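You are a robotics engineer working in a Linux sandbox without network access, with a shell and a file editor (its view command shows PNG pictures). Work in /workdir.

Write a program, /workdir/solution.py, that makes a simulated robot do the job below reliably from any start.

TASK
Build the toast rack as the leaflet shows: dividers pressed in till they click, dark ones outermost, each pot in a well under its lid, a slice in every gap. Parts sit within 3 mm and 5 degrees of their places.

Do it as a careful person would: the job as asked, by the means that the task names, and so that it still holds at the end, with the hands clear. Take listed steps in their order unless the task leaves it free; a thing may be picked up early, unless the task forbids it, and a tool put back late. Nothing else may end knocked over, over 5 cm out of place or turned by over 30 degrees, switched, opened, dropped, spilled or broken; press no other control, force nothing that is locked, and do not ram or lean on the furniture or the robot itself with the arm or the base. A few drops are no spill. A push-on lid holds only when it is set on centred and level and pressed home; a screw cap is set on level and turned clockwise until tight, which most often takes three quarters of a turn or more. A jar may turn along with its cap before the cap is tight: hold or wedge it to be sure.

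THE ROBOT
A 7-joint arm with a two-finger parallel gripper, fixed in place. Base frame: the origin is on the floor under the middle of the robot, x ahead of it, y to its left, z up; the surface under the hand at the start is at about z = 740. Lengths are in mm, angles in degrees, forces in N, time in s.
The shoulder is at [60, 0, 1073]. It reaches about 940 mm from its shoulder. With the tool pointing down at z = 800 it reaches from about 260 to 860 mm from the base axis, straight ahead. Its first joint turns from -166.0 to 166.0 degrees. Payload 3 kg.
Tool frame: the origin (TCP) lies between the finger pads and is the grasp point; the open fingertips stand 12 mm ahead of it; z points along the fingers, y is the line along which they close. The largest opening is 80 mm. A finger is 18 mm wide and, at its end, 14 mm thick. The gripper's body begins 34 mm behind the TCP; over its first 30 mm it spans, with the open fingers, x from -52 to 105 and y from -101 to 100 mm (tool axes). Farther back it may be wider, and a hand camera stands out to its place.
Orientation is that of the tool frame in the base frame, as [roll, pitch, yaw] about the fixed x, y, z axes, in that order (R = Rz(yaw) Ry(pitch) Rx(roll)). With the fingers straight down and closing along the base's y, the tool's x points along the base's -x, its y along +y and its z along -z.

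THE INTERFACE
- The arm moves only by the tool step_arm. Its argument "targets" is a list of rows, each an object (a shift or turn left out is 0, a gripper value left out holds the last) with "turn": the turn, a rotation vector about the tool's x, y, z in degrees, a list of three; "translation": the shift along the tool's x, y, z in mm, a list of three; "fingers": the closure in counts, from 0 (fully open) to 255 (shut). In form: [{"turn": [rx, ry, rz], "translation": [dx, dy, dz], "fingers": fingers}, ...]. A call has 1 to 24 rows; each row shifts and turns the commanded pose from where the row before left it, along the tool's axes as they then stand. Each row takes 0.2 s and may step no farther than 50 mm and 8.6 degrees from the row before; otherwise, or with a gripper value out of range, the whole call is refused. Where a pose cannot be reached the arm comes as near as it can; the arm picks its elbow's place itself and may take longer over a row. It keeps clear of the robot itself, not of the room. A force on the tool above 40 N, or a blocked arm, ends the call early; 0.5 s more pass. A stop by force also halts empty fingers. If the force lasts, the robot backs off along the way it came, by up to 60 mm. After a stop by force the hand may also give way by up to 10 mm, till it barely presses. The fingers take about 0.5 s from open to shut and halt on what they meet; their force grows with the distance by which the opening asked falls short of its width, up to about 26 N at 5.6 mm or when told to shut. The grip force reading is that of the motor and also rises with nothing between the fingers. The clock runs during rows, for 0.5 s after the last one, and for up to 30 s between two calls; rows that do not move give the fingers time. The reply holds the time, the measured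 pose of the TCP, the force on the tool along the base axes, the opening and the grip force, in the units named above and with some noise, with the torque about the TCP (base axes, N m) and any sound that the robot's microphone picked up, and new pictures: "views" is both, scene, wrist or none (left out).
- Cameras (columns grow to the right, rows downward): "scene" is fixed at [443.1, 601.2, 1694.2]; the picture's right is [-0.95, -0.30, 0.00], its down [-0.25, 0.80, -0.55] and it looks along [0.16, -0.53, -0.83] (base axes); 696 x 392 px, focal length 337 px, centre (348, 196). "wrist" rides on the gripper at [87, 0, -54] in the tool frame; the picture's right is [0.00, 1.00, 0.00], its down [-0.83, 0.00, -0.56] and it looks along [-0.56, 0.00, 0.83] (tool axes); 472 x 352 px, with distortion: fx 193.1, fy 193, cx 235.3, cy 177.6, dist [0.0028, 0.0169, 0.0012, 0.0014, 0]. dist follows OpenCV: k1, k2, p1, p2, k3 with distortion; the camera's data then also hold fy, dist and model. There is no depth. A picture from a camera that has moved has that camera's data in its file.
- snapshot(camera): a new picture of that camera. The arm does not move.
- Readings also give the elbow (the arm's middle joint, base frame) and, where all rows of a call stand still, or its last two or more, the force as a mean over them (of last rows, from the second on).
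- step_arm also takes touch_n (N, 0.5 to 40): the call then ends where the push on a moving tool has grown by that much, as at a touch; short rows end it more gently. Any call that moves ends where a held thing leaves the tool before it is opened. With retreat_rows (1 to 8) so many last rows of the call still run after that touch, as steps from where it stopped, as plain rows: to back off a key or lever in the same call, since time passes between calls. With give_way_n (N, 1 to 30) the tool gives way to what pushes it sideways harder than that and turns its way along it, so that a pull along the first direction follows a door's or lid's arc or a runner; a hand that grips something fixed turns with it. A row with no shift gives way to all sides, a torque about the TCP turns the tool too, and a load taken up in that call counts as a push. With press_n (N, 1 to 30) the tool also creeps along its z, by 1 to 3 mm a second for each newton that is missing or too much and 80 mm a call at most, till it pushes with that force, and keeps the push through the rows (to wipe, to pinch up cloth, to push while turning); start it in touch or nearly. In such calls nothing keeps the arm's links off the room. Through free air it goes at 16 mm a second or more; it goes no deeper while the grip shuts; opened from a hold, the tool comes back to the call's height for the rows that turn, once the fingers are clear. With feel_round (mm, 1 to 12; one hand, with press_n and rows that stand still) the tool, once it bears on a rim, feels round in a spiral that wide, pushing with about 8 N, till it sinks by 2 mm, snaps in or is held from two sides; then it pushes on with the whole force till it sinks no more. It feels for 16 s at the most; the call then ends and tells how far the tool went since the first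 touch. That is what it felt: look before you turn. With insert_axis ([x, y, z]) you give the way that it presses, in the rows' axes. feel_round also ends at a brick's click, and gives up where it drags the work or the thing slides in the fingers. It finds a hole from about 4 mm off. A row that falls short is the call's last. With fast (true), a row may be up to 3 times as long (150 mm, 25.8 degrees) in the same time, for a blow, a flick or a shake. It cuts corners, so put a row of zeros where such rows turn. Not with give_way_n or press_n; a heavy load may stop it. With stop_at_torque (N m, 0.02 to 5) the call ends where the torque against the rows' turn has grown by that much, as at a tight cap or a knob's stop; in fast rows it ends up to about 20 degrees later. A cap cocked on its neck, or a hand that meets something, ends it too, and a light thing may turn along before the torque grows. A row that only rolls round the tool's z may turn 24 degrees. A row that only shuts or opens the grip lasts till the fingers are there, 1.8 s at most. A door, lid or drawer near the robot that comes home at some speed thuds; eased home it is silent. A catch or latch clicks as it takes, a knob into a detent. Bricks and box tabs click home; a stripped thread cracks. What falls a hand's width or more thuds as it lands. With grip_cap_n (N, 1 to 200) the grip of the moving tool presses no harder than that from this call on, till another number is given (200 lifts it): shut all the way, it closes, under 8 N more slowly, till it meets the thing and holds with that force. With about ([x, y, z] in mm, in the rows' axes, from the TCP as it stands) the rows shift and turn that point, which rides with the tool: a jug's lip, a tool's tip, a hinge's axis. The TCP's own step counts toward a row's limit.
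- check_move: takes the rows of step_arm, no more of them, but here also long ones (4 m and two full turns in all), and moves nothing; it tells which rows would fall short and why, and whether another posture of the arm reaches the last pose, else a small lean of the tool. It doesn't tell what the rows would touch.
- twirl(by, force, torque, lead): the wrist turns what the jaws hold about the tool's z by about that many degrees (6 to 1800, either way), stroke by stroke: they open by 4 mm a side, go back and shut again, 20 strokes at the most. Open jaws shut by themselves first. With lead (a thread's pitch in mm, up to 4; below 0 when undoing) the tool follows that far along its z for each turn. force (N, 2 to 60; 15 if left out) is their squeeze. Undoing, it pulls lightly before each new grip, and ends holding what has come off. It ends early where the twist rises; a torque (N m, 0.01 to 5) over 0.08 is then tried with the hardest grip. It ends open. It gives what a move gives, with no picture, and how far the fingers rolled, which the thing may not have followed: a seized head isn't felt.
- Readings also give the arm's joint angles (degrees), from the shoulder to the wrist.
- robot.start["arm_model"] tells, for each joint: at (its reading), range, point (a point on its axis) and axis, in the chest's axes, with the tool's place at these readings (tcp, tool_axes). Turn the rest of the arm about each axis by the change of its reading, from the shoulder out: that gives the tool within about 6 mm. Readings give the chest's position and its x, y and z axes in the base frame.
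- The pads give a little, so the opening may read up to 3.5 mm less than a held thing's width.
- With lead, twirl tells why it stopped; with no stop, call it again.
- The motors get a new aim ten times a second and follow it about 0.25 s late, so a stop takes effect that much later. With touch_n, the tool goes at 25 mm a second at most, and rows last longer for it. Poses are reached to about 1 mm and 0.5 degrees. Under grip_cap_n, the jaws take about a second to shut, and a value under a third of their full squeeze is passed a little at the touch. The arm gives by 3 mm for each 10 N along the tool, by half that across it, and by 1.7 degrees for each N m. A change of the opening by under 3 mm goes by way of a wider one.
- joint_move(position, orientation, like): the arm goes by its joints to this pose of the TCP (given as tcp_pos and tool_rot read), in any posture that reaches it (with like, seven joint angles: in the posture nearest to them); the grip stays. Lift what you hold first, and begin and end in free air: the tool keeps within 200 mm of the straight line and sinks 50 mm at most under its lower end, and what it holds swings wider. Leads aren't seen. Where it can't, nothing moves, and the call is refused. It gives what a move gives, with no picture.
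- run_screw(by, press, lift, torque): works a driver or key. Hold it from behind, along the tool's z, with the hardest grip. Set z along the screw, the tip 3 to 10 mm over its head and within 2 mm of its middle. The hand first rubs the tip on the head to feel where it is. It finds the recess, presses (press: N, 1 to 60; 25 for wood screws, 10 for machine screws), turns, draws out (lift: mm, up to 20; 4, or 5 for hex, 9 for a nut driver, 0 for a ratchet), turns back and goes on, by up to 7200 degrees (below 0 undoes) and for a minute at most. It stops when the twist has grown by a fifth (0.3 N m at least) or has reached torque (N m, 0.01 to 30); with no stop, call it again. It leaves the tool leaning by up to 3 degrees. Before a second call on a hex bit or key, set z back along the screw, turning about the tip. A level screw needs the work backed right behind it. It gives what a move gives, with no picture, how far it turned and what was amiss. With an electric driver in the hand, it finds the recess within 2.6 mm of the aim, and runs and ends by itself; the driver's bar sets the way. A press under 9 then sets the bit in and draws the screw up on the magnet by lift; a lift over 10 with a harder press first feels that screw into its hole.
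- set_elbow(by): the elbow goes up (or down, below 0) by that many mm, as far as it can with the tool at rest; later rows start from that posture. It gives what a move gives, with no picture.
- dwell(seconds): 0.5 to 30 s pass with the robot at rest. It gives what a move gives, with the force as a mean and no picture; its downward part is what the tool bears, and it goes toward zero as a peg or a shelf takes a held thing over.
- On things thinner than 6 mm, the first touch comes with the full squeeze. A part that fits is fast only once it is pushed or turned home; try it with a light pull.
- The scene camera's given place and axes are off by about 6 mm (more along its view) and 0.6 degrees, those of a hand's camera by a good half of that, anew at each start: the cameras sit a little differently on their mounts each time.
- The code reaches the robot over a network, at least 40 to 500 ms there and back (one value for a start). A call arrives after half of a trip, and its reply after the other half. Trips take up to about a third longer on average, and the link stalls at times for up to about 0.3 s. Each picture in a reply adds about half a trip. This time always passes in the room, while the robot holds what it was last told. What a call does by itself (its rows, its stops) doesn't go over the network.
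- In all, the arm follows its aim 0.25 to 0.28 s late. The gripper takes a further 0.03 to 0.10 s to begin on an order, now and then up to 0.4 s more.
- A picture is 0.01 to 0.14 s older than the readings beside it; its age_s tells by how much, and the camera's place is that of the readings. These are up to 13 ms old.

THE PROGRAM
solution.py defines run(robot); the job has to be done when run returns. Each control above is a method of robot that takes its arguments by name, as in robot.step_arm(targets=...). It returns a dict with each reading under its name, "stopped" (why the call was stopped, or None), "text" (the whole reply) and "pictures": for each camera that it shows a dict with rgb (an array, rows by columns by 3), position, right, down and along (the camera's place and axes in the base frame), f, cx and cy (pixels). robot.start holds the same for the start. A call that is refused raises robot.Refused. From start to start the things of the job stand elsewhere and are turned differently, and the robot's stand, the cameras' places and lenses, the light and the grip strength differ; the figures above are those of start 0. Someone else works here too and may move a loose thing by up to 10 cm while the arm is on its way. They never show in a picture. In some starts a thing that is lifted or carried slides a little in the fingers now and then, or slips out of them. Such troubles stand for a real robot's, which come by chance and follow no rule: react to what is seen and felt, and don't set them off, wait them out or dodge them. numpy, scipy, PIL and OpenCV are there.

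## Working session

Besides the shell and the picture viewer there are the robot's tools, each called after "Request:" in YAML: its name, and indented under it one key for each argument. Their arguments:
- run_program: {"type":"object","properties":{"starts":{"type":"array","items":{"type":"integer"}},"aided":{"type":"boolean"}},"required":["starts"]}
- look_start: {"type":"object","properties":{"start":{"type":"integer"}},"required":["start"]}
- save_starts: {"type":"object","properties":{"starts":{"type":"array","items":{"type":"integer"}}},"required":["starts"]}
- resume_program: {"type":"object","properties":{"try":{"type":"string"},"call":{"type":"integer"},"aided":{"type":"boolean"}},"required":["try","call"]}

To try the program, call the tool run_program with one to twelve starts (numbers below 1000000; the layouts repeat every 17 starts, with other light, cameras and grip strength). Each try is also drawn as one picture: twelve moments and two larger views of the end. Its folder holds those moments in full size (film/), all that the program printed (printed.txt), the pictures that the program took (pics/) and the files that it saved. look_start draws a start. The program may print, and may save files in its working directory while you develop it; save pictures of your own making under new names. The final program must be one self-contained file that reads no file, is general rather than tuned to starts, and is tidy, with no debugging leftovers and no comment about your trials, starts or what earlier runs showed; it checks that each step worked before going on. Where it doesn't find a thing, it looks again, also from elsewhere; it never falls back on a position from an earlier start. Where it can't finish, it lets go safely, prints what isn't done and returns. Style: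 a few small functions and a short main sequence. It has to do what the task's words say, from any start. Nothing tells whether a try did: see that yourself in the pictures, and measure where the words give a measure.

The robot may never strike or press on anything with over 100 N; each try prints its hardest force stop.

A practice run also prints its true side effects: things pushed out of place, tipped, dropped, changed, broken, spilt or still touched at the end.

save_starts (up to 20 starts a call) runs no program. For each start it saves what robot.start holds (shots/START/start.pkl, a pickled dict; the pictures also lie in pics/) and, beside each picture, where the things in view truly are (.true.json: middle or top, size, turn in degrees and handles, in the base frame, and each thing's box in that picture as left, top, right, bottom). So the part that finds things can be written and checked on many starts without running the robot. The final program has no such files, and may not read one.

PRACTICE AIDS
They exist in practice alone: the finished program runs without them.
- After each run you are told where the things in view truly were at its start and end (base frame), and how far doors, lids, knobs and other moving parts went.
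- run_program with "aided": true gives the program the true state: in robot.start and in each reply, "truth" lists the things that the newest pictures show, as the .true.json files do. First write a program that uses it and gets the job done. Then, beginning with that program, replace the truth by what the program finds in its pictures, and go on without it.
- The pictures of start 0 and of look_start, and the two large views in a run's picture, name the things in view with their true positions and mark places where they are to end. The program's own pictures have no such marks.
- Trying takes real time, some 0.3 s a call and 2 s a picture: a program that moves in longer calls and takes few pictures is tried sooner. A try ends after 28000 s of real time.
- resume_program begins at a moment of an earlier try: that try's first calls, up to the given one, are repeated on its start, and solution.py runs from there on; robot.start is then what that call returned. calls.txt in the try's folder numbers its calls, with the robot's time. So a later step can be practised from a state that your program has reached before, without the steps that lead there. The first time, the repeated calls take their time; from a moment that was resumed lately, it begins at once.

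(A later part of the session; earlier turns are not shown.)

```bash
cd /workdir/dev; cat p_arm.py p_look.py
```

```text
# ---------------------------------------------------------------- the arm

HAND_BODY = np.vstack([lattice([-20, 0, 20], np.linspace(-66, 66, 8), [-34]),
                       lattice(np.linspace(-52, 48, 6), np.linspace(-101, 101, 11), [-42]),
                       lattice([-52, 0, 48], np.linspace(-101, 101, 7), [-80]),
                       lattice([68, 85, 103], [-30, -10, 10, 30], [-54]), lattice([120], [-30, 0, 30], [-80]),
                       np.insert(arc(70), 2, -115, axis=1)[::2], np.insert(arc(80), 2, -200, axis=1)[::2]])


def finger_points(opening):
    return np.vstack([lattice([-9, 0, 9], side * (opening / 2 + np.linspace(0, thickness, 3)), [z])
                      for side in (-1, 1) for z, thickness in ((12, 14), (-8, 14.5), (-13, 22), (-22, 24))])


class Arm:
    """Moves the tool through absolute poses and keeps the last readings."""

    def __init__(self, robot):
        self.robot, self.state = robot, robot.start
        self.shoulder = np.add(robot.start["chest position"], robot.start["arm_model"]["point"][0])
        self.aim, self.held_width, self.clicks = self.pose, 0, 0

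    @property
    def pose(self):
        pose = shift(*self.state["tcp_pos"])
        pose[:3, :3] = Rotation.from_euler("xyz", self.state["tool_rot"], degrees=True).as_matrix()
        return pose

    @property
    def opening(self):
        return self.state["gripper_width"]

    @property
    def push(self):
        return self.state.get("mean force", self.state["wrist_force"])[2]

    def polar(self, heading, radius, height):
        return shift(*self.shoulder[:2], height) @ turn(z=heading) @ shift(radius)

    def heading(self, point):
        return bearing(point - self.shoulder)

    def posture(self, poses):
        """With the elbow up: the wrist's distance from the shoulder, its bend and the hand's twist."""
        x, y, z = np.einsum("...ij,...i->j...", poses[..., :3, :3], self.shoulder - poses[..., :3, 3])
        out, along = np.hypot(x, y) - WRIST_OFFSET, -z - WRIST_BEHIND_TCP
        span = np.hypot(out, along)
        corner = np.arccos(np.clip((FOREARM ** 2 + span ** 2 - UPPER_ARM ** 2) / (2 * FOREARM * span), -1, 1))
        return span, np.degrees(np.arctan2(out, along) - corner) - FOREARM_KINK, wrap(bearing((x, y)), -135)

    def strain(self, poses):
        """How awkward each tool pose is for the arm; infinite where it is out of reach."""
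        span, bend, twist = self.posture(poses)
        sideways = (poses[..., :3, 2] * unit(np.cross(poses[..., :3, 3] - self.shoulder, UP))).sum(-1)
        cost = (abs(twist) / 40 + 10 * sideways ** 2 + 4 * ramp(bend, 12, -24) + 4 * ramp(abs(span - 490), 170, 220)
                + 4 * ramp(abs(twist - 45), 135, 153))
        reached = (span > 235) & (span < 706) & (bend > -24) & (abs(twist - 45) < 153) & (poses[..., 2, 2] < -0.15)
        return np.where(reached, cost, np.inf)

    def within_reach(self, pose):
        """Draws a pose in or pushes it out until the wrist is at a workable distance from the shoulder."""
        outward = unit((pose[:3, 3] - self.shoulder) * [1, 1, 0])
        for _ in range(2):
            span = self.posture(pose)[0]
            pose = shift(*outward * (np.clip(span, 228, 712) - span)) @ pose
        return pose

    def path(self, start, goal, step):
        """Poses along the straight way, turning the way round that the wrist can."""
        a, b = start[:3, 3], goal[:3, 3]
        spin = self.posture(goal)[2] - self.posture(start)[2] + wrap(self.heading(b) - self.heading(a))
        tilt = turn_of(between(start, turn(z=-spin) @ goal))
        count = int(max(np.linalg.norm(b - a) / step, (abs(spin) + np.linalg.norm(tilt)) / 8)) + 1
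        return [self.within_reach(moved_to(turn(z=t * spin) @ start @ turn(*t * tilt), a + t * (b - a)))
                for t in np.arange(1, count + 1) / count]

    def call(self, control, **arguments):
        """Works a control, keeps its readings, counts clicks and notices a lost part."""
        try:
            self.state = control(**arguments)
        except self.robot.Refused as refusal:
            self.aim = self.pose
            raise Trouble(f"the robot refuses: {refusal}") from None
        sounds = " ".join(line for line in self.state["text"].splitlines() if line.startswith("heard"))
        self.clicks += sounds.count("snap") - sounds.count("pop")
        if self.opening < self.held_width - 5:
            self.aim, self.held_width = self.pose, 0
            raise Trouble("it slipped out of the fingers")

    def send(self, rows, **options):
        """Runs the rows; tells whether they all ran in full."""
        self.call(self.robot.step_arm, targets=rows, **options)
        done = not self.state["stopped"] and "out of reach" not in self.state["text"]
        if not done or "give_way_n" in options or "press_n" in options:
            self.aim = self.pose
        return done

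    def move(self, *goals, step=42, rest=0, **options):
        rows = []
        for goal in goals:
            for pose in self.path(self.aim, goal, step):
                change = between(self.aim, pose)
                change[:3, 3] /= max(1, np.linalg.norm(change[:3, 3]) / 49)
                rows.append({"translation": change[:3, 3].tolist(), "turn": turn_of(change).tolist()})
                self.aim = self.aim @ change
        rows += [{}] * rest
        return all(self.send(rows[i:i + 24], **options) for i in range(0, len(rows), 24))

    def lift(self, height, **options):
        return self.move(shift(z=height) @ self.aim, **options)

    def rise(self):
        if self.aim[2, 3] < SAFE_Z - 20:
            self.lift(SAFE_Z - self.aim[2, 3], step=25)

    def settle(self, goal, tolerance, point=(0, 0, 0)):
        """Corrects the aim until a point that rides with the tool is over its goal."""
        for _ in range(6):
            error = carry(goal, point) - carry(self.pose, point)
            tilt = turn_of(between(self.pose, goal))
            if np.hypot(*error[:2]) < tolerance and abs(error[2]) < 1.2 and abs(tilt).max() < 0.7 or self.push > 5:
                break
            drift = between(self.aim, self.pose)
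            self.aim = self.aim @ share_of(drift, 0.5 if np.linalg.norm(drift[:3, 3]) < 4 else 1.0)
            self.move(goal, step=10)

    def wound_up(self):
        return abs(self.state["joint angles"][2]) > 35 or abs(self.state["joint angles"][4]) > 70

    def unwind(self):
        """Goes to a high, middling place and there takes the posture with the elbow up."""
        heading = self.heading(self.pose[:3, 3])
        home = self.polar(heading, 540, TABLE_Z + 340)[:3, 3]
        self.move(shift(z=max(0, TABLE_Z + 260 - self.aim[2, 3])) @ self.aim, moved_to(self.aim, home))
        self.call(self.robot.joint_move, position=home.tolist(), orientation=[180, 0, wrap(heading + 180)],
                  like=[heading, 5, 0, 110, 0, 25, 0])
        self.aim = self.pose

    def relax(self):
        self.send([{}] * 5, give_way_n=1)

    def set_fingers(self, opening, **options):
        self.held_width = 0
        if abs(opening - self.opening) > 1:
            self.send([{"fingers": round(255 * (1 - min(opening, 80) / 80))}, {}, {}], **options)


# ---------------------------------------------------------------- looking

def look(scene, target, heading, lean, distance):
    """A picture of the target, from as near to the wished direction as the arm can come."""
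    changes = lattice(range(-90, 91, 10), np.arange(-35, 36, 5) - lean, (0, 40, 80, 120))
    poses = np.array([shift(*target) @ hand_down(*angles) @ shift(*-CAMERA_IN_TOOL - away * SIGHT_IN_TOOL)
                      for *angles, away in changes + [heading, lean, distance]])
    free = (headroom(poses, scene.hand_points(), scene.ground(15)) > 18) & (poses[:, 2, 3] > SAFE_Z - 15)
    costs = np.where(free, abs(changes) @ [0.1, 0.2, 0.03] + scene.arm.strain(poses) / 2, np.inf)
    if np.isinf(costs.min()):
        return []
    travel(scene, poses[costs.argmin()])
    return [scene.picture()]


def look_round(scene, target, sides=THREE_SIDES):
    scene.arm.rise()
    if not scene.arm.held_width:
        scene.arm.set_fingers(80)
    heading = scene.arm.heading(target) + RANDOM.uniform(-12, 12)
    return [view for side, *rest in sides for view in look(scene, target, heading + side, *rest)] or [scene.picture()]


def sweep(scene, number):
    """Pictures of the whole table; each number takes them from other places."""
    radius, height, lean, offset = ((570, 350, 14, 0), (690, 300, 14, 12), (480, 330, 26, -8))[number % 3]
    views = []
    for side in (-60, -30, 0, 30, 60):
        travel(scene, scene.arm.polar(scene.heading + offset + side, radius, TABLE_Z + height) @ hand_down(0, lean))
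        views.append(scene.picture())
    return views


def judge(scene, thing, pose, views, slack):
    """Fits the thing near a pose, with a slack along and about the room's axes; gives the score and the pose."""
    centre, solids = shift(*carry(pose, thing.kind.shape.middle)), scene.solids(thing)
    shape = scene.shape_of(thing).at(between(centre, pose))
    fitted = fit(shape, centre, views, solids, slack)
    scores = scorer(seen_from_above(shape), thing.colour, views, solids, 1)
    return scores(fitted[None])[0], fitted @ between(centre, pose)


def confirm(scene, thing, views, tolerance=5.5):
    """Tells whether the pictures show the thing where it is thought to be, and follows the base as it creeps."""
    score, pose = judge(scene, thing, thing.pose, views, NUDGE)
    there = score > GLIMPSED and np.linalg.norm(carry(pose, thing.kind.shape.middle) - thing.middle) < tolerance
    if there and thing is scene.base:
        thing.place = thing.place @ share_of(between(thing.pose, pose), 0.4)
    return there


def find_holder(scene, holder, views):
    """Finds the base, the comb or the toast's board, along with the parts in it."""
    shape, solids = seen_from_above(scene.shape_of(holder)), scene.solids(holder)
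    floor, top = TABLE_Z - holder.kind.shape.points[:, 2].min(), 0.85 * shape.points[:, 2].max()
    spins = (0,) if holder.known else (0, 180)
    slips = np.array([shift(x, y) @ turn(z=z) for x, y, z in lattice((-8, 0, 8), places(5), spins)])
    for attempt in range(3):
        if attempt:
            views += sweep(scene, attempt)
        if holder.known:
            guesses = holder.pose @ np.vstack([[UPRIGHT], jitter([50, 50, 0, 0, 0, 15], 8000)])
        else:
            guesses = spun(likely_spots(holder.colour, views, floor + top, 140, 12000, scene.on_table), [shift(z=-top)])
        pose = search(shape, holder.colour, guesses, views, solids, FLAT)[1]
        score, pose = search(shape, holder.colour, pose @ slips, views, solids, FLAT)
        if score > HOLDER_SEEN:
            holder.place = pose
            return
    raise Trouble(f"the {holder} is not to be seen")


def doubter(scene, part, views):
    """A function that marks down poses that are sunk in, afloat, far astray, on an open pot or in a filled gap."""
    skin, middle, solids = part.kind.shape.skin, part.kind.shape.middle, scene.solids(part)
    below, beside = relief(solids, -3), relief(solids, 3)
    barred = [near(pot.middle, 18) for pot in scene.pots
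              if pot is not part and pot.known and hollowness(pot.pose, views) > 0.15]
    barred += [near(carry(other.pose, [x, 0, 0]), 22) for other in scene.slices for x in (-35, 0, 35)
               if part.kind is SLICE and other is not part and other.holder is scene.base]

    def doubt(poses):
        height = headroom(poses, skin, lambda _: TABLE_Z)
        in_a_hole = part.kind.depth * ramp(poses[:, 2, 2], 0.88, 0.94)
        off_ground = np.max([-height, -headroom(poses, skin, below) - in_a_hole, headroom(poses, skin, beside)], axis=0)
        middles = poses[:, :3] @ np.append(middle, 1)
        astray = 0.3 * ~scene.on_table(middles) + sum(place(middles) for place in barred)
        if part.trail:
            distance = np.min([np.linalg.norm(middles - carry(pose, middle), axis=1) for pose in part.trail], axis=0)
            as_left = ramp((poses * part.trail[-1])[:, :3, :3].sum((1, 2)), 2.6, 2.8)
            astray += np.interp(distance, (30, 100, 180, 350), (-0.1, 0, 0, 0.15)) - 0.06 * as_left
        return 0.5 * ramp(off_ground, 2, 27) + 0.2 * ramp(height, 30, 50) + astray

    return doubt


def spot(scene, part, views, prior):
    """The likeliest pose of a part that may lie any way up, and its score."""
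    shape, skin, solids = part.kind.shape, part.kind.shape.skin, scene.solids(part)
    below, doubt = relief(solids, -3), doubter(scene, part, views)
    tilts = [*jitter([0, 0, 0, 18, 18, 0], 50), *[UPRIGHT] * 50]
    attitudes = [tilt @ fall @ shift(*-shape.middle) for fall in part.kind.falls for tilt in tilts]
    count = 6000 if part.kind.spins is ROUND else 30000
    guesses = spun(likely_spots(part.colour, views, TABLE_Z + 22, np.ptp(skin[:, 0]), count, prior), attitudes)
    guesses[:, 2, 3] -= headroom(guesses, skin, below)
    pose = search(shape, part.colour, guesses, views, solids, FREE, doubt)[1]
    twins = [pose @ shift(*shape.middle) @ turn(y=y) @ turn(z=z) @ shift(*-shape.middle)
             for y, z in product(ROUND, (0, 180))]
    twins += [part.pose, *part.trail] * 4 if part.known else []
    score, pose = search(shape, part.colour, np.array(twins), views, solids, FREE, doubt)
    if part.kind is POT:
        pose = max(pose, pose @ shift(z=48) @ turn(y=180), key=lambda pot: hollowness(pot, views))
    return score, levelled(shape, pose, below)


def examine(scene, part, views):
    """Places the part as close pictures of its supposed place show it; gives the score."""
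    kind, seat = part.kind, scene.base.pose @ part.seat
    score, pose = spot(scene, part, views, near(part.middle, 110))
    leans = (0, -4, 4, -8, 8) if kind is SLICE else (0,)
    seat_score, at_seat = max((judge(scene, part, seat @ shift(y=lean / 3) @ turn(x=lean), views, FREE)
                               for lean in leans), key=lambda found: found[0])
    seat_score -= doubter(scene, part, views)(at_seat[None])[0]
    off = np.array([np.linalg.norm(carry(at_seat, kind.shape.middle) - carry(seat, kind.shape.middle)),
                    bearing((at_seat[2, 2], np.hypot(*at_seat[:2, 2])))])
    if seat_score > max(score - 0.15, 0.6 * kind.clear) and all(off < kind.play):
        part.place, part.holder = (part.seat, scene.base) if all(off < kind.tolerance) else (at_seat, None)
        return 1.0
    part.place, part.holder = pose, None
    return score


def find(scene, part):
    """Looks where the part was last known, then wherever else something like it shows, until it shows clearly."""
    views, tried, best = [], [], (0, None)

    def untried(cells):
        return scene.on_table(cells) * (1 - np.max([place(cells) for place in tried], 0))

    for attempt in range(6):
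        tried.append(near(part.middle, 50))
        close = []
        for sides in THREE_SIDES, LOW_SIDES:
            close += look_round(scene, np.append(part.middle[:2], TABLE_Z + 1.3 * part.kind.shape.middle[2]), sides)
            score = examine(scene, part, close)
            if not GLIMPSED < score < PLAIN:
                break
        best = max(best, (score, part.place), key=lambda found: found[0])
        if best[0] > part.kind.clear - 0.03 * attempt:
            part.place = best[1]
            return
        views += close + (sweep(scene, attempt // 2) if attempt % 2 else [])
        part.place = spot(scene, part, views, untried)[1]
    raise Missing(f"the {part} is not to be seen")


# ---------------------------------------------------------------- the survey

def calibrate_on_base(scene, views):
    """Finds the camera's true mount and its white from the marble, and the base's exact place."""
    base = scene.base
    pose, correction = calibrate(BASE.shape, base.pose, views, [])
    scene.mount = scene.mount @ correction
    base.place = min(pose, pose @ turn(z=180), key=lambda p: abs(scene.arm.posture(p @ hand_down(0))[2] - 15))
    marble = carry(pose, lattice((-50, -40, 40, 50), range(-170, 171, 10), [0]))
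    scene.white[:] = np.percentile(colours_at(marble, views), 75, axis=0)


def find_row(scene, row, views):
    """Finds the comb or the toast's board and checks it from close by; gives the close pictures."""
    shape = scene.shape_of(row)
    for attempt in range(1, 4):
        row.place = None
        find_holder(scene, row, views)
        tops = carry(row.pose, lattice([0], (-70, 0, 70), [shape.points[:, 2].max()]))
        heading = scene.arm.heading(row.pose[:3, 3])
        close = [view for top in tops for view in look(scene, top, heading, 15, 200)] or views
        twins = row.pose @ np.array([shift(x) @ turn(z=z) for x in (-8, -4, 0, 4, 8) for z in (0, 180)])
        score, pose = search(seen_from_above(shape), row.colour, twins, close, scene.solids(row), FLAT)
        if score > HOLDER_SEEN + 0.05 * (3 - attempt):
            row.place = fit(shape, pose, close, scene.solids(row), FLAT, (5, 3, 2, 2))
            return close
        views += close + sweep(scene, attempt)
    raise Trouble(f"the {row} is not to be seen")


def assign_seats(scene):
    """Dark dividers go outermost. Parts nearest to the base go first, to the seats farthest from them."""
    base = scene.base
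    for row in scene.dividers, scene.slices:
        row.sort(key=lambda part: (part.colour == "dark", np.linalg.norm(part.middle - base.middle)))
    light, dark = scene.dividers[:5], scene.dividers[5:]
    for group, offsets in (light, places(5)), (dark, places(7)[::6]), (scene.slices, places(6)):
        nearest_first = sorted(offsets, key=lambda y: np.linalg.norm(carry(base.pose, [0, y, 0]) - group[0].middle))
        for part, y in zip(group, reversed(nearest_first)):
            part.seat = shift(y=y)


def survey(scene):
    scene.arm.set_fingers(80)
    views = sweep(scene, 0)
    scene.white[:] = brightest_white(views)
    find_holder(scene, scene.base, views)
    of_base = look_round(scene, scene.base.pose[:3, 3], ALL_ROUND)
    calibrate_on_base(scene, views + of_base)
    scene.table = table_outline(views, scene.base.middle)
    guesses = scene.arm.polar(scene.heading, 820, TABLE_Z) @ jitter([100, 200, 0, 0, 0, 12], 15000)
    scene.leaflet.place = search(LEAFLET.shape, "white", guesses, views + [scene.overview] * 3, scene.solids(), FLAT)[1]
    find_row(scene, scene.board, views)
    close = find_row(scene, scene.comb, views)
    scene.dividers.sort(key=lambda part: np.median(colours_at(carry(part.pose, DIVIDER_CREST), close)))
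    for divider in scene.dividers[:2]:
        divider.colour = "dark"
    assign_seats(scene)
    for part in scene.pots + scene.lids:
        score, part.place = spot(scene, part, views + of_base + close, scene.on_table)
        if score < part.kind.clear - 0.1:
            with suppress(Missing):
                find(scene, part)
```

```bash
cd /workdir/dev; cat p_scene.py; cat x_tip.py
```

```text
# ---------------------------------------------------------------- the scene

@dataclass(eq=False)
class Thing:
    """Its place is in the frame of its holder (a board, the base or the arm), its seat in that of the base."""
    kind: Kind
    colour: str
    place: np.ndarray = None
    holder: object = None
    seat: np.ndarray = None
    trail: tuple = ()  # where the fingers took it and where it left them

    def __str__(self):
        return f"{self.colour} {self.kind.name}"

    @property
    def known(self):
        return self.place is not None and getattr(self.holder, "known", True)

    @property
    def pose(self):
        return self.holder.pose @ self.place if self.holder else self.place

    @property
    def middle(self):
        return carry(self.pose, self.kind.shape.middle)

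    def set_loose(self):
        self.place, self.holder, self.trail = self.pose, None, (*self.trail[:1], self.pose)


class Scene:
    """What is known of the camera, the table and the things on it."""

    def __init__(self, arm):
        pictures = arm.state["pictures"]
        self.arm, self.white, self.table = arm, np.ones(3, np.float32), None
        self.mount = between(arm.pose, camera_pose(pictures["wrist"]))
        self.overview = View(pictures["scene"], camera_pose(pictures["scene"]), arm.pose, arm.opening, None)
        self.overview.white = brightest_white([self.overview])
        eye, sight = self.overview.eye, self.overview.pose[:3, 2]
        self.heading = arm.heading(eye + sight * (TABLE_Z - eye[2]) / sight[2])
        self.base, self.leaflet = Thing(BASE, "white"), Thing(LEAFLET, "white")
        self.comb, self.board = Thing(COMB, "divider"), Thing(BOARD, "toast")
        self.dividers = [Thing(DIVIDER, "light", shift(y=y), self.comb) for y in places(7)]
        self.slices = [Thing(SLICE, "toast", shift(y=y), self.board) for y in places(6)]
        self.pots = [Thing(POT, colour, seat=shift(0, y, -WELL_DEPTH))
                     for colour, y in (("jam", WELL_Y), ("honey", -WELL_Y))]
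        self.lids = [Thing(LID, pot.colour, seat=pot.seat @ shift(z=LID_SEAT)) for pot in self.pots]

    @property
    def parts(self):
        """In the leaflet's order."""
        return self.dividers + self.pots + self.lids + self.slices

    def solids(self, *left_out):
        return [solid for thing in [self.base, self.leaflet, self.comb, self.board] + self.parts
                if thing.known and thing not in left_out and thing.holder not in left_out
                for solid in thing.kind.shape.at(thing.pose).solids]

    def ground(self, margin, *left_out):
        return relief(self.solids(self.arm, *left_out), margin)

    def load_of(self, holder):
        return [part.kind.shape.at(part.place) for part in self.parts if part.holder is holder]

    def shape_of(self, thing):
        """A row is told by the parts in it, the base by its own edges."""
        return union(thing.kind.shape, *(unseen(load) if thing is self.base else load for load in self.load_of(thing)))

    def hand_points(self):
        return np.vstack([HAND_BODY, finger_points(self.arm.opening), *(load.skin for load in self.load_of(self.arm))])

    def on_table(self, points):
        if self.table is None:
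            return near(self.arm.polar(self.heading, 500, 0)[:3, 3], 650)(points)
        return inside(self.table, points) > 0

    def picture(self):
        picture = self.arm.robot.snapshot(camera="wrist")["pictures"]["wrist"]
        return View(picture, self.arm.pose @ self.mount, self.arm.pose, self.arm.opening, self.white)


# ---------------------------------------------------------------- getting about

def skimming(poses, points, ground, lowest):
    """Sets the poses to the heights at which the points just clear the things, or else to the lowest allowed."""
    poses = np.array(poses)
    needed = poses[:, 2, 3] + 18 - headroom(poses, points, ground)
    poses[:, 2, 3] = np.maximum(ndimage.maximum_filter1d(needed, 3), lowest)
    return poses


def high_way(scene, goal):
    arm = scene.arm
    start, end = (shift(z=max(0, SAFE_Z - pose[2, 3])) @ pose for pose in (arm.aim, goal))
    poses = np.array([start] + arm.path(start, end, 40))
    return skimming(poses, scene.hand_points(), scene.ground(15), poses[:, 2, 3])


def low_way(scene, goal):
    """A way for a held part that keeps it near the table: round other things rather than over them."""
    arm, points, ground = scene.arm, scene.hand_points(), scene.ground(12)
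    part = next(part for part in scene.parts if part.holder is arm)
    aside, skin, ways = unit(np.cross(goal[:3, 3] - arm.aim[:3, 3], UP)), part.kind.shape.skin, []
    for out, into, bow in product((0, -1, 1), (0, -1, 1), (0, -70, 70, -140, 140)):
        first = shift(*out * (np.ptp(skin[:, 0]) + 27) * part.pose[:2, 0]) @ arm.aim
        last = shift(*into * (np.ptp(skin[:, 0]) / 2 + 77) * scene.base.pose[:2, 0]) @ goal
        across = arm.path(first, last, 25 - abs(bow) / 20)
        across = [shift(*aside * bow * np.sin(np.pi * i / len(across))) @ pose for i, pose in enumerate(across, 1)]
        way = skimming([arm.aim] + arm.path(arm.aim, first, 25) + across + arm.path(last, goal, 25), points, ground, 0)
        height = headroom(way @ part.place, skin, lambda _: TABLE_Z)
        brink = ramp(inside(scene.table, way[:, :3, 3]), 120, 0)
        ways.append(((1 + (height / 40) ** 2 + 20 * brink + np.minimum(arm.strain(way), 500) / 10).sum(), way))
    return min(ways, key=lambda way: way[0])[1]


def travel(scene, goal, way=high_way):
    arm = scene.arm
    for again in (False, True):
        if again or arm.wound_up() and not arm.held_width:
            arm.unwind()
        if arm.move(*way(scene, goal), goal, rest=1):
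            return
        if "force" in str(arm.state["stopped"]):
            break
    raise Trouble("the way was not free")

TR = np.random.default_rng(); TIP = {'off': set(TR.choice(6, 2, replace=False).tolist()), 'done': False}
_lower2 = lower
def lower(scene, part, seat):
    if part.kind is SLICE and scene.slices.index(part) in TIP['off']:
        TIP['off'].discard(scene.slices.index(part)); a = TR.choice([90, 270, 60, 240, 0]); P('T offset', a)
        seat = seat @ shift(*3.3 * turn(z=a)[:3, 0])
    return _lower2(scene, part, seat)
_inspect2 = inspect
def inspect(scene):
    moved = _inspect2(scene); P('T inspect', [(p.kind.name, round(p.seat[1, 3])) for p in moved])
    if not moved and not TIP['done']:
        TIP['done'] = True
        for i in TR.choice(6, 2, replace=False):
            p = scene.slices[i]; top = carry(p.pose, 105 * UP); s = TR.choice([-1, 1]); P('T tip', round(p.seat[1, 3]), s)
            tools = np.array([moved_to(scene.base.pose @ hand_down(h), top + 6 * UP) for h in range(0, 360, 90)])
            press(scene, tools[scene.arm.strain(tools).argmin()], 2)
            scene.arm.move(shift(*s * 20 * scene.base.pose[:2, 1]) @ scene.arm.aim, step=1.5, press_n=2); scene.arm.lift(40)
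        return inspect(scene)
    return moved
_confirm2 = confirm
def confirm(scene, thing, views, tolerance=5.5):
    if len(views) > 1:
        s, pose = judge(scene, thing, thing.pose, views, NUDGE); P('T conf', thing.kind.name, round(thing.seat[1, 3]), round(s, 2), between(thing.pose, pose)[:2, 3].round(1))
    return _confirm2(scene, thing, views, tolerance)
_straighten2 = straighten
def straighten(scene, part):
    P('T straighten', round(part.seat[1, 3]), round(np.degrees(between(scene.base.pose, part.pose)[1, 2]), 1)); _straighten2(scene, part)
```

```bash
cd /workdir/runs/024_start10; ls; grep -n "" out.txt | sed -n '/TIP\|T tip/,$p' | cut -c1-220 | head -120
```

```text
calls.txt
ev.pkl
film
film.png
log.pkl
out.txt
pics
printed.txt
solution.py
trace.txt
277:1086 T tip 18 -1
278:1102 press [ 615.2 -232.1  883.2] 0.6 7
279:1106 T tip -18 1
280:1112 press [ 578.7 -231.4  883.2] 0.3 7
281:1133 #253 judge jam lid 0.96 moved [ 0.3 -0.1  0. ] err [-0.3 -0.1 -0.2] tilt 0/0 
282:1133 T conf lid 151 0.96 [ 0.3 -0.1]
283:1133 #254 judge jam lid 0.96 moved [ 0.3 -0.1  0. ] err [-0.3 -0.1 -0.2] tilt 0/0 
284:1133 #255 judge honey lid 0.96 moved [0.1 0.4 0. ] err [ 0.5  0.6 -0.2] tilt 0/0 
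285:1133 T conf lid -151 0.96 [0.1 0.4]
286:1133 #256 judge honey lid 0.96 moved [0.1 0.4 0. ] err [ 0.5  0.6 -0.2] tilt 0/0 
287:1133 #257 judge toast slice 0.33 moved [-0.1  2.   0. ] err [-0.2  1.1  0.5] tilt 0/90 
288:1133 T conf slice -90 0.33 [-0.1  2. ]
289:1133 #258 judge toast slice 0.33 moved [-0.1  2.   0. ] err [-0.2  1.1  0.5] tilt 0/90 
290:1133 #259 judge toast slice 0.33 moved [0.5 0.9 0. ] err [ 0.3 -0.   0.5] tilt 0/90 
291:1133 T conf slice 90 0.33 [0.5 0.9]
292:1133 #260 judge toast slice 0.33 moved [0.5 0.9 0. ] err [ 0.3 -0.   0.5] tilt 0/90 
293:1133 #261 judge toast slice 0.37 moved [-1.9  1.7  0. ] err [-1.   0.8  0.5] tilt 0/90 
294:1133 T conf slice -54 0.37 [-1.9  1.7]
295:1133 #262 judge toast slice 0.37 moved [-1.9  1.7  0. ] err [-1.   0.8  0.5] tilt 0/90 
296:1133 #263 judge toast slice 0.30 moved [-0.9 -0.3  0. ] err [-0.2 -0.2  0.5] tilt 0/90 
297:1133 T conf slice 54 0.3 [-0.9 -0.3]
298:1133 #264 judge toast slice 0.30 moved [-0.9 -0.3  0. ] err [-0.2 -0.2  0.5] tilt 0/90 
299:1133 #265 judge toast slice -0.06 moved [-2.7 -0.6  0. ] err [-0.9 -3.4 -0.5] tilt 0/82 
300:1133 T conf slice -18 -0.06 [-2.7 -0.6]
301:1133 #266 judge toast slice -0.06 moved [-2.7 -0.6  0. ] err [-0.9 -3.4 -0.5] tilt 0/82 
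302:1133 #267 judge toast slice 0.35 moved [-3.4  1.   0. ] err [-0.6  0.2  0.5] tilt 0/90 
303:1133 T conf slice 18 0.35 [-3.4  1. ]
304:1133 #268 judge toast slice 0.35 moved [-3.4  1.   0. ] err [-0.6  0.2  0.5] tilt 0/90 
305:1133 T inspect [('slice', -18), ('slice', 18)]
306:1155 #270 spot toast slice 0.53 err [ 1.6  0.6 -0.5] tilt 0/82 7s
307:1155 #271 judge toast slice -0.20 moved [-0.1 -0.1 -2.7] err [ 2.  -2.7 -3.3] tilt 5/82 
308:1155 #272 judge toast slice 0.37 moved [-2.   0.2  0.4] err [-0.1 -0.3 -0.3] tilt 7/82 
309:1155 #273 judge toast slice -0.22 moved [-0.5 -1.8  2.2] err [ 1.3 -7.   1.8] tilt 4/82 
310:1155 #274 judge toast slice 0.34 moved [-2.1 -1.7 -0.4] err [-0.1  0.2 -1.2] tilt 7/82 
311:1155 #275 judge toast slice -0.19 moved [-0.3  1.7 -2.9] err [ 1.6 -5.8 -3. ] tilt 7/82 
312:1155 #269 examine toast slice 1.00 err [-0.1 -0.3 -0.3] tilt 7/82 [ 582. -230.  819.] views [119, 120, 121] 8s
313:1155 T straighten -18 7.1
314:1174 press [ 588.8 -231.5  883.9] 0.1 7
315:1191 #277 spot toast slice 0.58 err [ 0.  -0.7  0.5] tilt 0/90 7s
316:1191 #278 judge toast slice 0.39 moved [-1.3 -3.7 -0.5] err [ 1.4 -0.5  0.1] tilt 3/90 
317:1191 #279 judge toast slice -0.05 moved [-2.9 -3.   2.4] err [-0.1  2.1  3.4] tilt 11/90 
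318:1191 #280 judge toast slice 0.39 moved [-1.3 -1.3 -0.2] err [ 1.4 -0.4  0.1] tilt 3/90 
319:1191 #281 judge toast slice -0.03 moved [-1.   1.1 -2.5] err [ 1.9  8.8 -1.5] tilt 8/90 
320:1191 #282 judge toast slice -0.08 moved [-1.2 -1.   1.6] err [ 1.5 -2.3  2.1] tilt 13/90 
321:1191 #276 examine toast slice 1.00 err [ 1.4 -0.5  0.1] tilt 3/90 [ 575. -230.  818.] views [122, 123, 124] 8s
322:1208 #283 judge toast slice 0.33 moved [0.3 0.1 0. ] err [ 1.7 -0.4  0.1] tilt 3/90 
323:toast slice: the fingers met something on the way down
324:1222 #285 spot toast slice 0.50 err [-0.6 -0.3  0.5] tilt 0/90 7s
325:1222 #286 judge toast slice 0.39 moved [-2.4 -4.1  0.1] err [0.4 0.1 0.6] tilt 1/90 
326:1222 #287 judge toast slice -0.00 moved [-2.4 -2.1 -0.4] err [0.3 4.3 0.9] tilt 11/90 
327:1222 #288 judge toast slice 0.39 moved [-2.3 -1.7  0.3] err [0.4 0.1 0.6] tilt 1/90 
328:1222 #289 judge toast slice 0.05 moved [-2.  -3.2 -3.1] err [ 0.6  5.7 -1.5] tilt 11/90 
329:1222 #290 judge toast slice -0.13 moved [-2.6  2.7  2.2] err [0.4 2.3 2.2] tilt 9/90 
330:1222 #284 examine toast slice 1.00 err [0.4 0.1 0.6] tilt 1/90 [ 575. -229.  819.] views [126, 127, 128] 8s
331:1246 #292 check_hold toast slice err [ 0.7  0.5 -0.2] tilt 0/89 slid [0. 0. 0.] w 15.7 
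332:1246 #293 judge white base 0.47 moved [-0.2 -0.5  0. ] err [-0.9 -0.4  0. ] tilt 0/0 
333:1253 #294 enter toast slice True [-0.  -0.4 57.7] 
334:1271 #291 insert toast slice True [-0.2 -1.  -0.1] clicks 7 
335:1274 #295 judge toast slice 0.29 moved [-1.7 -2.   0. ] err [-0.  -0.   0.5] tilt 0/90 
336:1274 #296 judge white base 0.19 moved [0.1 0.2 0. ] err [-0.7  0.1  0. ] tilt 0/0 
337:1286 #298 spot toast slice 0.53 err [ 0.8 -0.4  0.5] tilt 0/90 7s
338:1286 #299 judge toast slice 0.37 moved [-1.1 -2.4  0.1] err [ 0.7 -0.3  0.6] tilt 1/90 
339:1286 #300 judge toast slice -0.03 moved [-0.8 -0.8  3.9] err [1.1 3.2 4.8] tilt 8/90 
340:1286 #301 judge toast slice 0.37 moved [-1.  -0.1  0.7] err [ 0.7 -0.4  1.1] tilt 1/90 
341:1286 #302 judge toast slice 0.00 moved [-1.1 -0.6 -1.9] err [ 0.6  6.1 -0.8] tilt 10/90 
342:1286 #303 judge toast slice -0.17 moved [-2.3  3.   1.4] err [-0.7  0.7  1.6] tilt 18/90 
343:1286 #297 examine toast slice 1.00 err [ 0.7 -0.4  1.1] tilt 1/90 [ 577. -231.  819.] views [131, 132, 133] 8s
344:1311 #305 check_hold toast slice err [ 0.8  0.4 -0.4] tilt 0/89 slid [0. 0. 0.] w 15.5 
345:1311 #306 judge white base 0.46 moved [0.1 0.2 0. ] err [-0.7  0.2  0. ] tilt 0/0 
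346:1315 #307 enter toast slice True [-0.   0.3 57.3] 
347:1322 #304 insert toast slice True [0.2 0.2 0.3] clicks 7 
348:1326 #308 judge toast slice 0.34 moved [-0.5 -1.6  0. ] err [-0.7 -0.5  0.5] tilt 0/90 
349:1326 #309 judge white base 0.23 moved [ 0.  -0.2  0. ] err [-0.7 -0.1  0. ] tilt 0/0 
350:1339 #311 spot toast slice 0.46 err [ 0.9  0.1 -0.5] tilt 0/82 7s
351:1339 #312 judge toast slice -0.12 moved [-2.   0.7 -1.5] err [ 0.8 -2.2 -2. ] tilt 1/82 
352:1339 #313 judge toast slice 0.31 moved [-2.   0.9 -2. ] err [ 0.9  0.5 -2.6] tilt 8/82 
353:1339 #314 judge toast slice -0.19 moved [-1.1 -1.8 -0.8] err [ 1.7 -7.1 -1.2] tilt 3/82 
354:1339 #315 judge toast slice 0.31 moved [-1.9 -1.3 -2. ] err [ 1.   0.5 -2.7] tilt 8/82 
355:1339 #316 judge toast slice -0.23 moved [-1.8  2.9 -0.1] err [ 1.1 -4.7 -0. ] tilt 9/82 
356:1339 #310 examine toast slice 1.00 err [ 0.9  0.5 -2.6] tilt 8/82 [ 618. -231.  816.] views [136, 137, 138] 7s
357:1339 T straighten 18 7.5
358:1357 press [ 624.8 -231.8  883.8] -0.1 7
359:1374 #318 spot toast slice 0.55 err [ 0.6  0.4 -0.9] tilt 1/90 7s
360:1374 #319 judge toast slice 0.33 moved [-2.  -3.9 -0.5] err [3.7 0.2 0.4] tilt 6/90 
361:1374 #320 judge toast slice -0.09 moved [-2.2  0.8  0.3] err [3.8 6.9 1.9] tilt 10/90 
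362:1374 #321 judge toast slice 0.34 moved [-2.6 -1.6 -1. ] err [ 3.1  0.3 -0.5] tilt 5/90 
363:1374 #322 judge toast slice -0.10 moved [-1.8  0.4 -1.4] err [4.  9.  0.2] tilt 10/90 
364:1374 #323 judge toast slice -0.17 moved [-3.3  1.1 -2. ] err [ 2.7  0.6 -1.6] tilt 16/90 
365:1374 #317 examine toast slice 1.00 err [ 3.1  0.3 -0.5] tilt 5/90 [ 611. -230.  817.] views [139, 140, 141] 8s
366:1391 #324 judge toast slice 0.37 moved [0.1 0.1 0. ] err [ 3.3  0.4 -0.5] tilt 5/90 
367:1401 #326 check_hold toast slice err [-1.3  0.8 -0.4] tilt 0/89 slid [0. 0. 0.] w 15.6 
368:1401 #327 judge white base 0.34 moved [-0.2  0.1  0. ] err [-0.9  0.1  0. ] tilt 0/0 
369:1406 #328 enter toast slice True [ 0.1 -0.9 57.5] 
370:1414 #325 insert toast slice True [ 0.5 -0.4  0.3] clicks 7 
371:1417 #329 judge toast slice 0.33 moved [ 1.1 -2.1  0. ] err [-0.3 -0.1  0.5] tilt 0/90 
372:1417 #330 judge white base 0.15 moved [ 0.2 -0.   0. ] err [-0.5  0.   0. ] tilt 0/0 
373:1439 #331 judge jam lid 0.95 moved [ 0.7 -0.1  0. ] err [-0.2 -0.1 -0.2] tilt 0/0 
374:1439 T conf lid 151 0.95 [ 0.7 -0.1]
375:1439 #332 judge jam lid 0.95 moved [ 0.7 -0.1  0. ] err [-0.2 -0.1 -0.2] tilt 0/0 
376:1439 #333 judge honey lid 0.93 moved [-0.1  0.5  0. ] err [ 0.3  0.6 -0.2] tilt 0/0 
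377:1439 T conf lid -151 0.93 [-0.1  0.5]
378:1439 #334 judge honey lid 0.93 moved [-0.1  0.5  0. ] err [ 0.3  0.6 -0.2] tilt 0/0 
379:1439 #335 judge toast slice 0.40 moved [-0.1  1.9  0. ] err [-0.1  1.   0.5] tilt 0/90 
380:1439 T conf slice -90 0.4 [-0.1  1.9]
381:1439 #336 judge toast slice 0.40 moved [-0.1  1.9  0. ] err [-0.1  1.   0.5] tilt 0/90 
382:1439 #337 judge toast slice 0.35 moved [0.6 0.7 0. ] err [0.2 0.8 0.5] tilt 0/90 
383:1439 T conf slice 90 0.35 [0.6 0.7]
384:1439 #338 judge toast slice 0.35 moved [0.6 0.7 0. ] err [0.2 0.8 0.5] tilt 0/90 
385:1439 #339 judge toast slice -0.07 moved [-1.9  3.7  0. ] err [-1.   6.8 -0.5] tilt 0/98 
386:1439 T conf slice -54 -0.07 [-1.9  3.7]
387:1439 #340 judge toast slice -0.07 moved [-1.9  3.7  0. ] err [-1.   6.8 -0.5] tilt 0/98 
388:1439 #341 judge toast slice 0.39 moved [-1.4 -0.6  0. ] err [-0.7 -0.5  0.5] tilt 0/90 
389:1439 T conf slice 54 0.39 [-1.4 -0.6]
390:1439 #342 judge toast slice 0.39 moved [-1.4 -0.6  0. ] err [-0.7 -0.5  0.5] tilt 0/90 
391:1439 #343 judge toast slice 0.31 moved [-1.2 -0.8  0. ] err [-1.4  0.3  0.5] tilt 0/90 
392:1439 T conf slice -18 0.31 [-1.2 -0.8]
393:1439 #344 judge toast slice 0.31 moved [-1.2 -0.8  0. ] err [-1.4  0.3  0.5] tilt 0/90 
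394:1439 #345 judge toast slice 0.33 moved [ 1.3 -1.9  0. ] err [-0.   0.1  0.5] tilt 0/90 
395:1439 T conf slice 18 0.33 [ 1.3 -1.9]
396:1439 #346 judge toast slice 0.33 moved [ 1.3 -1.9  0. ] err [-0.   0.1  0.5] tilt 0/90 
```

```bash
cd /workdir/runs/024_start11; grep -n " T " out.txt | cut -c1-160 | tail -24; awk '$1>=474 && $1<=490' trace.txt | cut -c1-200
```

```text
121: 575 T offset 60
186: 827 T offset 90
205: 915 T conf lid 151 1.02 [-0.2 -0.4]
208: 915 T conf lid -151 0.65 [0.3 0.1]
211: 915 T conf slice 90 0.43 [ 0.4 -2.6]
214: 915 T conf slice 54 0.48 [ 0.5 -1.1]
217: 915 T conf slice -90 0.37 [-0.1  0.4]
220: 915 T conf slice 18 0.35 [-0.2 -1.2]
223: 915 T conf slice -54 0.4 [-0.5  1.2]
226: 915 T conf slice -18 0.3 [1.8 1.9]
228: 915 T inspect []
229: 915 T tip 18 1
231: 932 T tip 90 -1
234: 957 T conf lid 151 1.0 [-0.2 -0.4]
237: 957 T conf lid -151 0.66 [ 0.3 -0. ]
240: 957 T conf slice 90 0.48 [ 0.2 -2.4]
243: 957 T conf slice 54 0.53 [ 0.6 -1.2]
246: 957 T conf slice -90 0.43 [-0.1  0.3]
249: 957 T conf slice 18 0.39 [-0.6 -1.3]
252: 957 T conf slice -54 0.49 [-1.2  1. ]
255: 957 T conf slice -18 0.33 [1.4 1.8]
257: 957 T inspect []
474 912.8 2   [609.7, -55.4, 968.6] [-179.9, -10.1, 89.1] F [-0.04, 0.04, 0.04] T [0.01, 0.02, 0.02] w 21.7 0.0  J [-8.0, 8.8, -0.1, 123.3, 13.1, 50.1, 74.1]
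475 snapshot {'camera': 'wrist'}
476 915.1 7   [751.0, -57.7, 967.6] [-179.9, -10.1, 89.1] F [0.86, 0.22, 0.33] T [0.0, 0.01, 0.02] w 21.7 0.1  J [-8.7, 31.8, 2.0, 88.6, 10.2, 61.1, 78.9]
477 snapshot {'camera': 'wrist'}
478 920.3 3 [255] {'grip_cap_n': 25} [750.8, -57.6, 967.6] [-179.9, -10.1, 89.1] F [0.07, 0.07, -0.23] T [-0.01, 0.0, 0.0] w 0.1 0.1  J [-8.7, 31.8, 2.0, 88.7, 10.2, 61.1, 78.9]
479 924.2 16   [661.2, -43.9, 911.7] [180.0, -0.1, 179.3] F [-0.56, 0.15, 0.18] T [-0.02, 0.02, 0.01] w 0.1 0.1  J [-15.5, 21.3, 11.8, 115.2, -6.2, 44.2, 0.7]
480 928.3 18  {'touch_n': 2} [662.2, -44.3, 883.4] [180.0, -0.1, 179.2] F [-0.5, -0.3, 0.3] T [-0.01, -0.01, 0.0] w 0.1 0.0 ["stopped in row 17: the force on the tool changed by as much as was asked; 
481 931.4 14  {'press_n': 2} [648.6, -43.5, 883.4] [180.0, 0.0, 179.2] F [0.0, 0.3, -0.9] T [-0.02, -0.02, 0.01] w 0.1 0.1 ['stops so far: 1, the hardest at 40 N', 'stopped in row 11: the force on the
482 932.2 1   [649.0, -41.8, 923.0] [180.0, 0.0, 179.2] F [-0.7, -0.6, -0.1] T [-0.01, 0.01, 0.03] w 0.1 0.2 ['stops so far: 1, the hardest at 40 N'] J [-15.6, 18.3, 11.9, 117.9, -5.4, 44.3, 0.3]
483 933.9 5   [589.4, -42.2, 912.6] [180.0, 0.0, 179.2] F [-0.37, -0.09, 0.09] T [0.01, 0.02, 0.01] w 0.1 0.1 ['stops so far: 1, the hardest at 40 N'] J [-16.7, 10.8, 12.0, 130.8, -3.6, 38.7, -1.3]
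484 937.9 18  {'touch_n': 2} [590.8, -41.7, 883.2] [180.0, -0.1, 179.2] F [-0.1, -0.5, 0.8] T [0.0, 0.01, 0.0] w 0.1 0.0 ['stops so far: 1, the hardest at 40 N', "stopped in row 17: the force on the t
485 941.3 14  {'press_n': 2} [609.6, -42.5, 880.5] [180.0, -0.1, 179.2] F [0.3, 0.0, -0.8] T [-0.02, 0.0, -0.03] w 0.1 0.1 ['stops so far: 1, the hardest at 40 N'] J [-15.6, 17.5, 11.1, 127.0, -5.6, 3
486 942.1 1   [610.7, -43.4, 919.5] [180.0, 0.0, 179.2] F [0.0, -0.7, -0.8] T [0.03, 0.0, -0.02] w 0.1 0.2 ['stops so far: 1, the hardest at 40 N'] J [-16.0, 13.1, 11.6, 126.3, -4.0, 41.0, -1.0]
487 946.1 16   [750.6, -31.2, 969.0] [-179.9, -9.8, -90.8] F [0.12, -0.35, 0.14] T [-0.03, 0.02, 0.0] w 0.1 0.0 ['stops so far: 1, the hardest at 40 N'] J [-16.2, 32.2, 19.5, 90.0, -23.0, 61.5, -77.2]
488 snapshot {'camera': 'wrist'}
489 948.4 7   [609.7, -29.4, 967.9] [-180.0, -10.1, -90.8] F [-0.48, 0.19, -0.03] T [-0.03, 0.01, -0.03] w 0.1 0.0 ['stops so far: 1, the hardest at 40 N'] J [-21.7, 8.6, 21.4, 124.7, -17.7, 48.8, -77
490 snapshot {'camera': 'wrist'}
```

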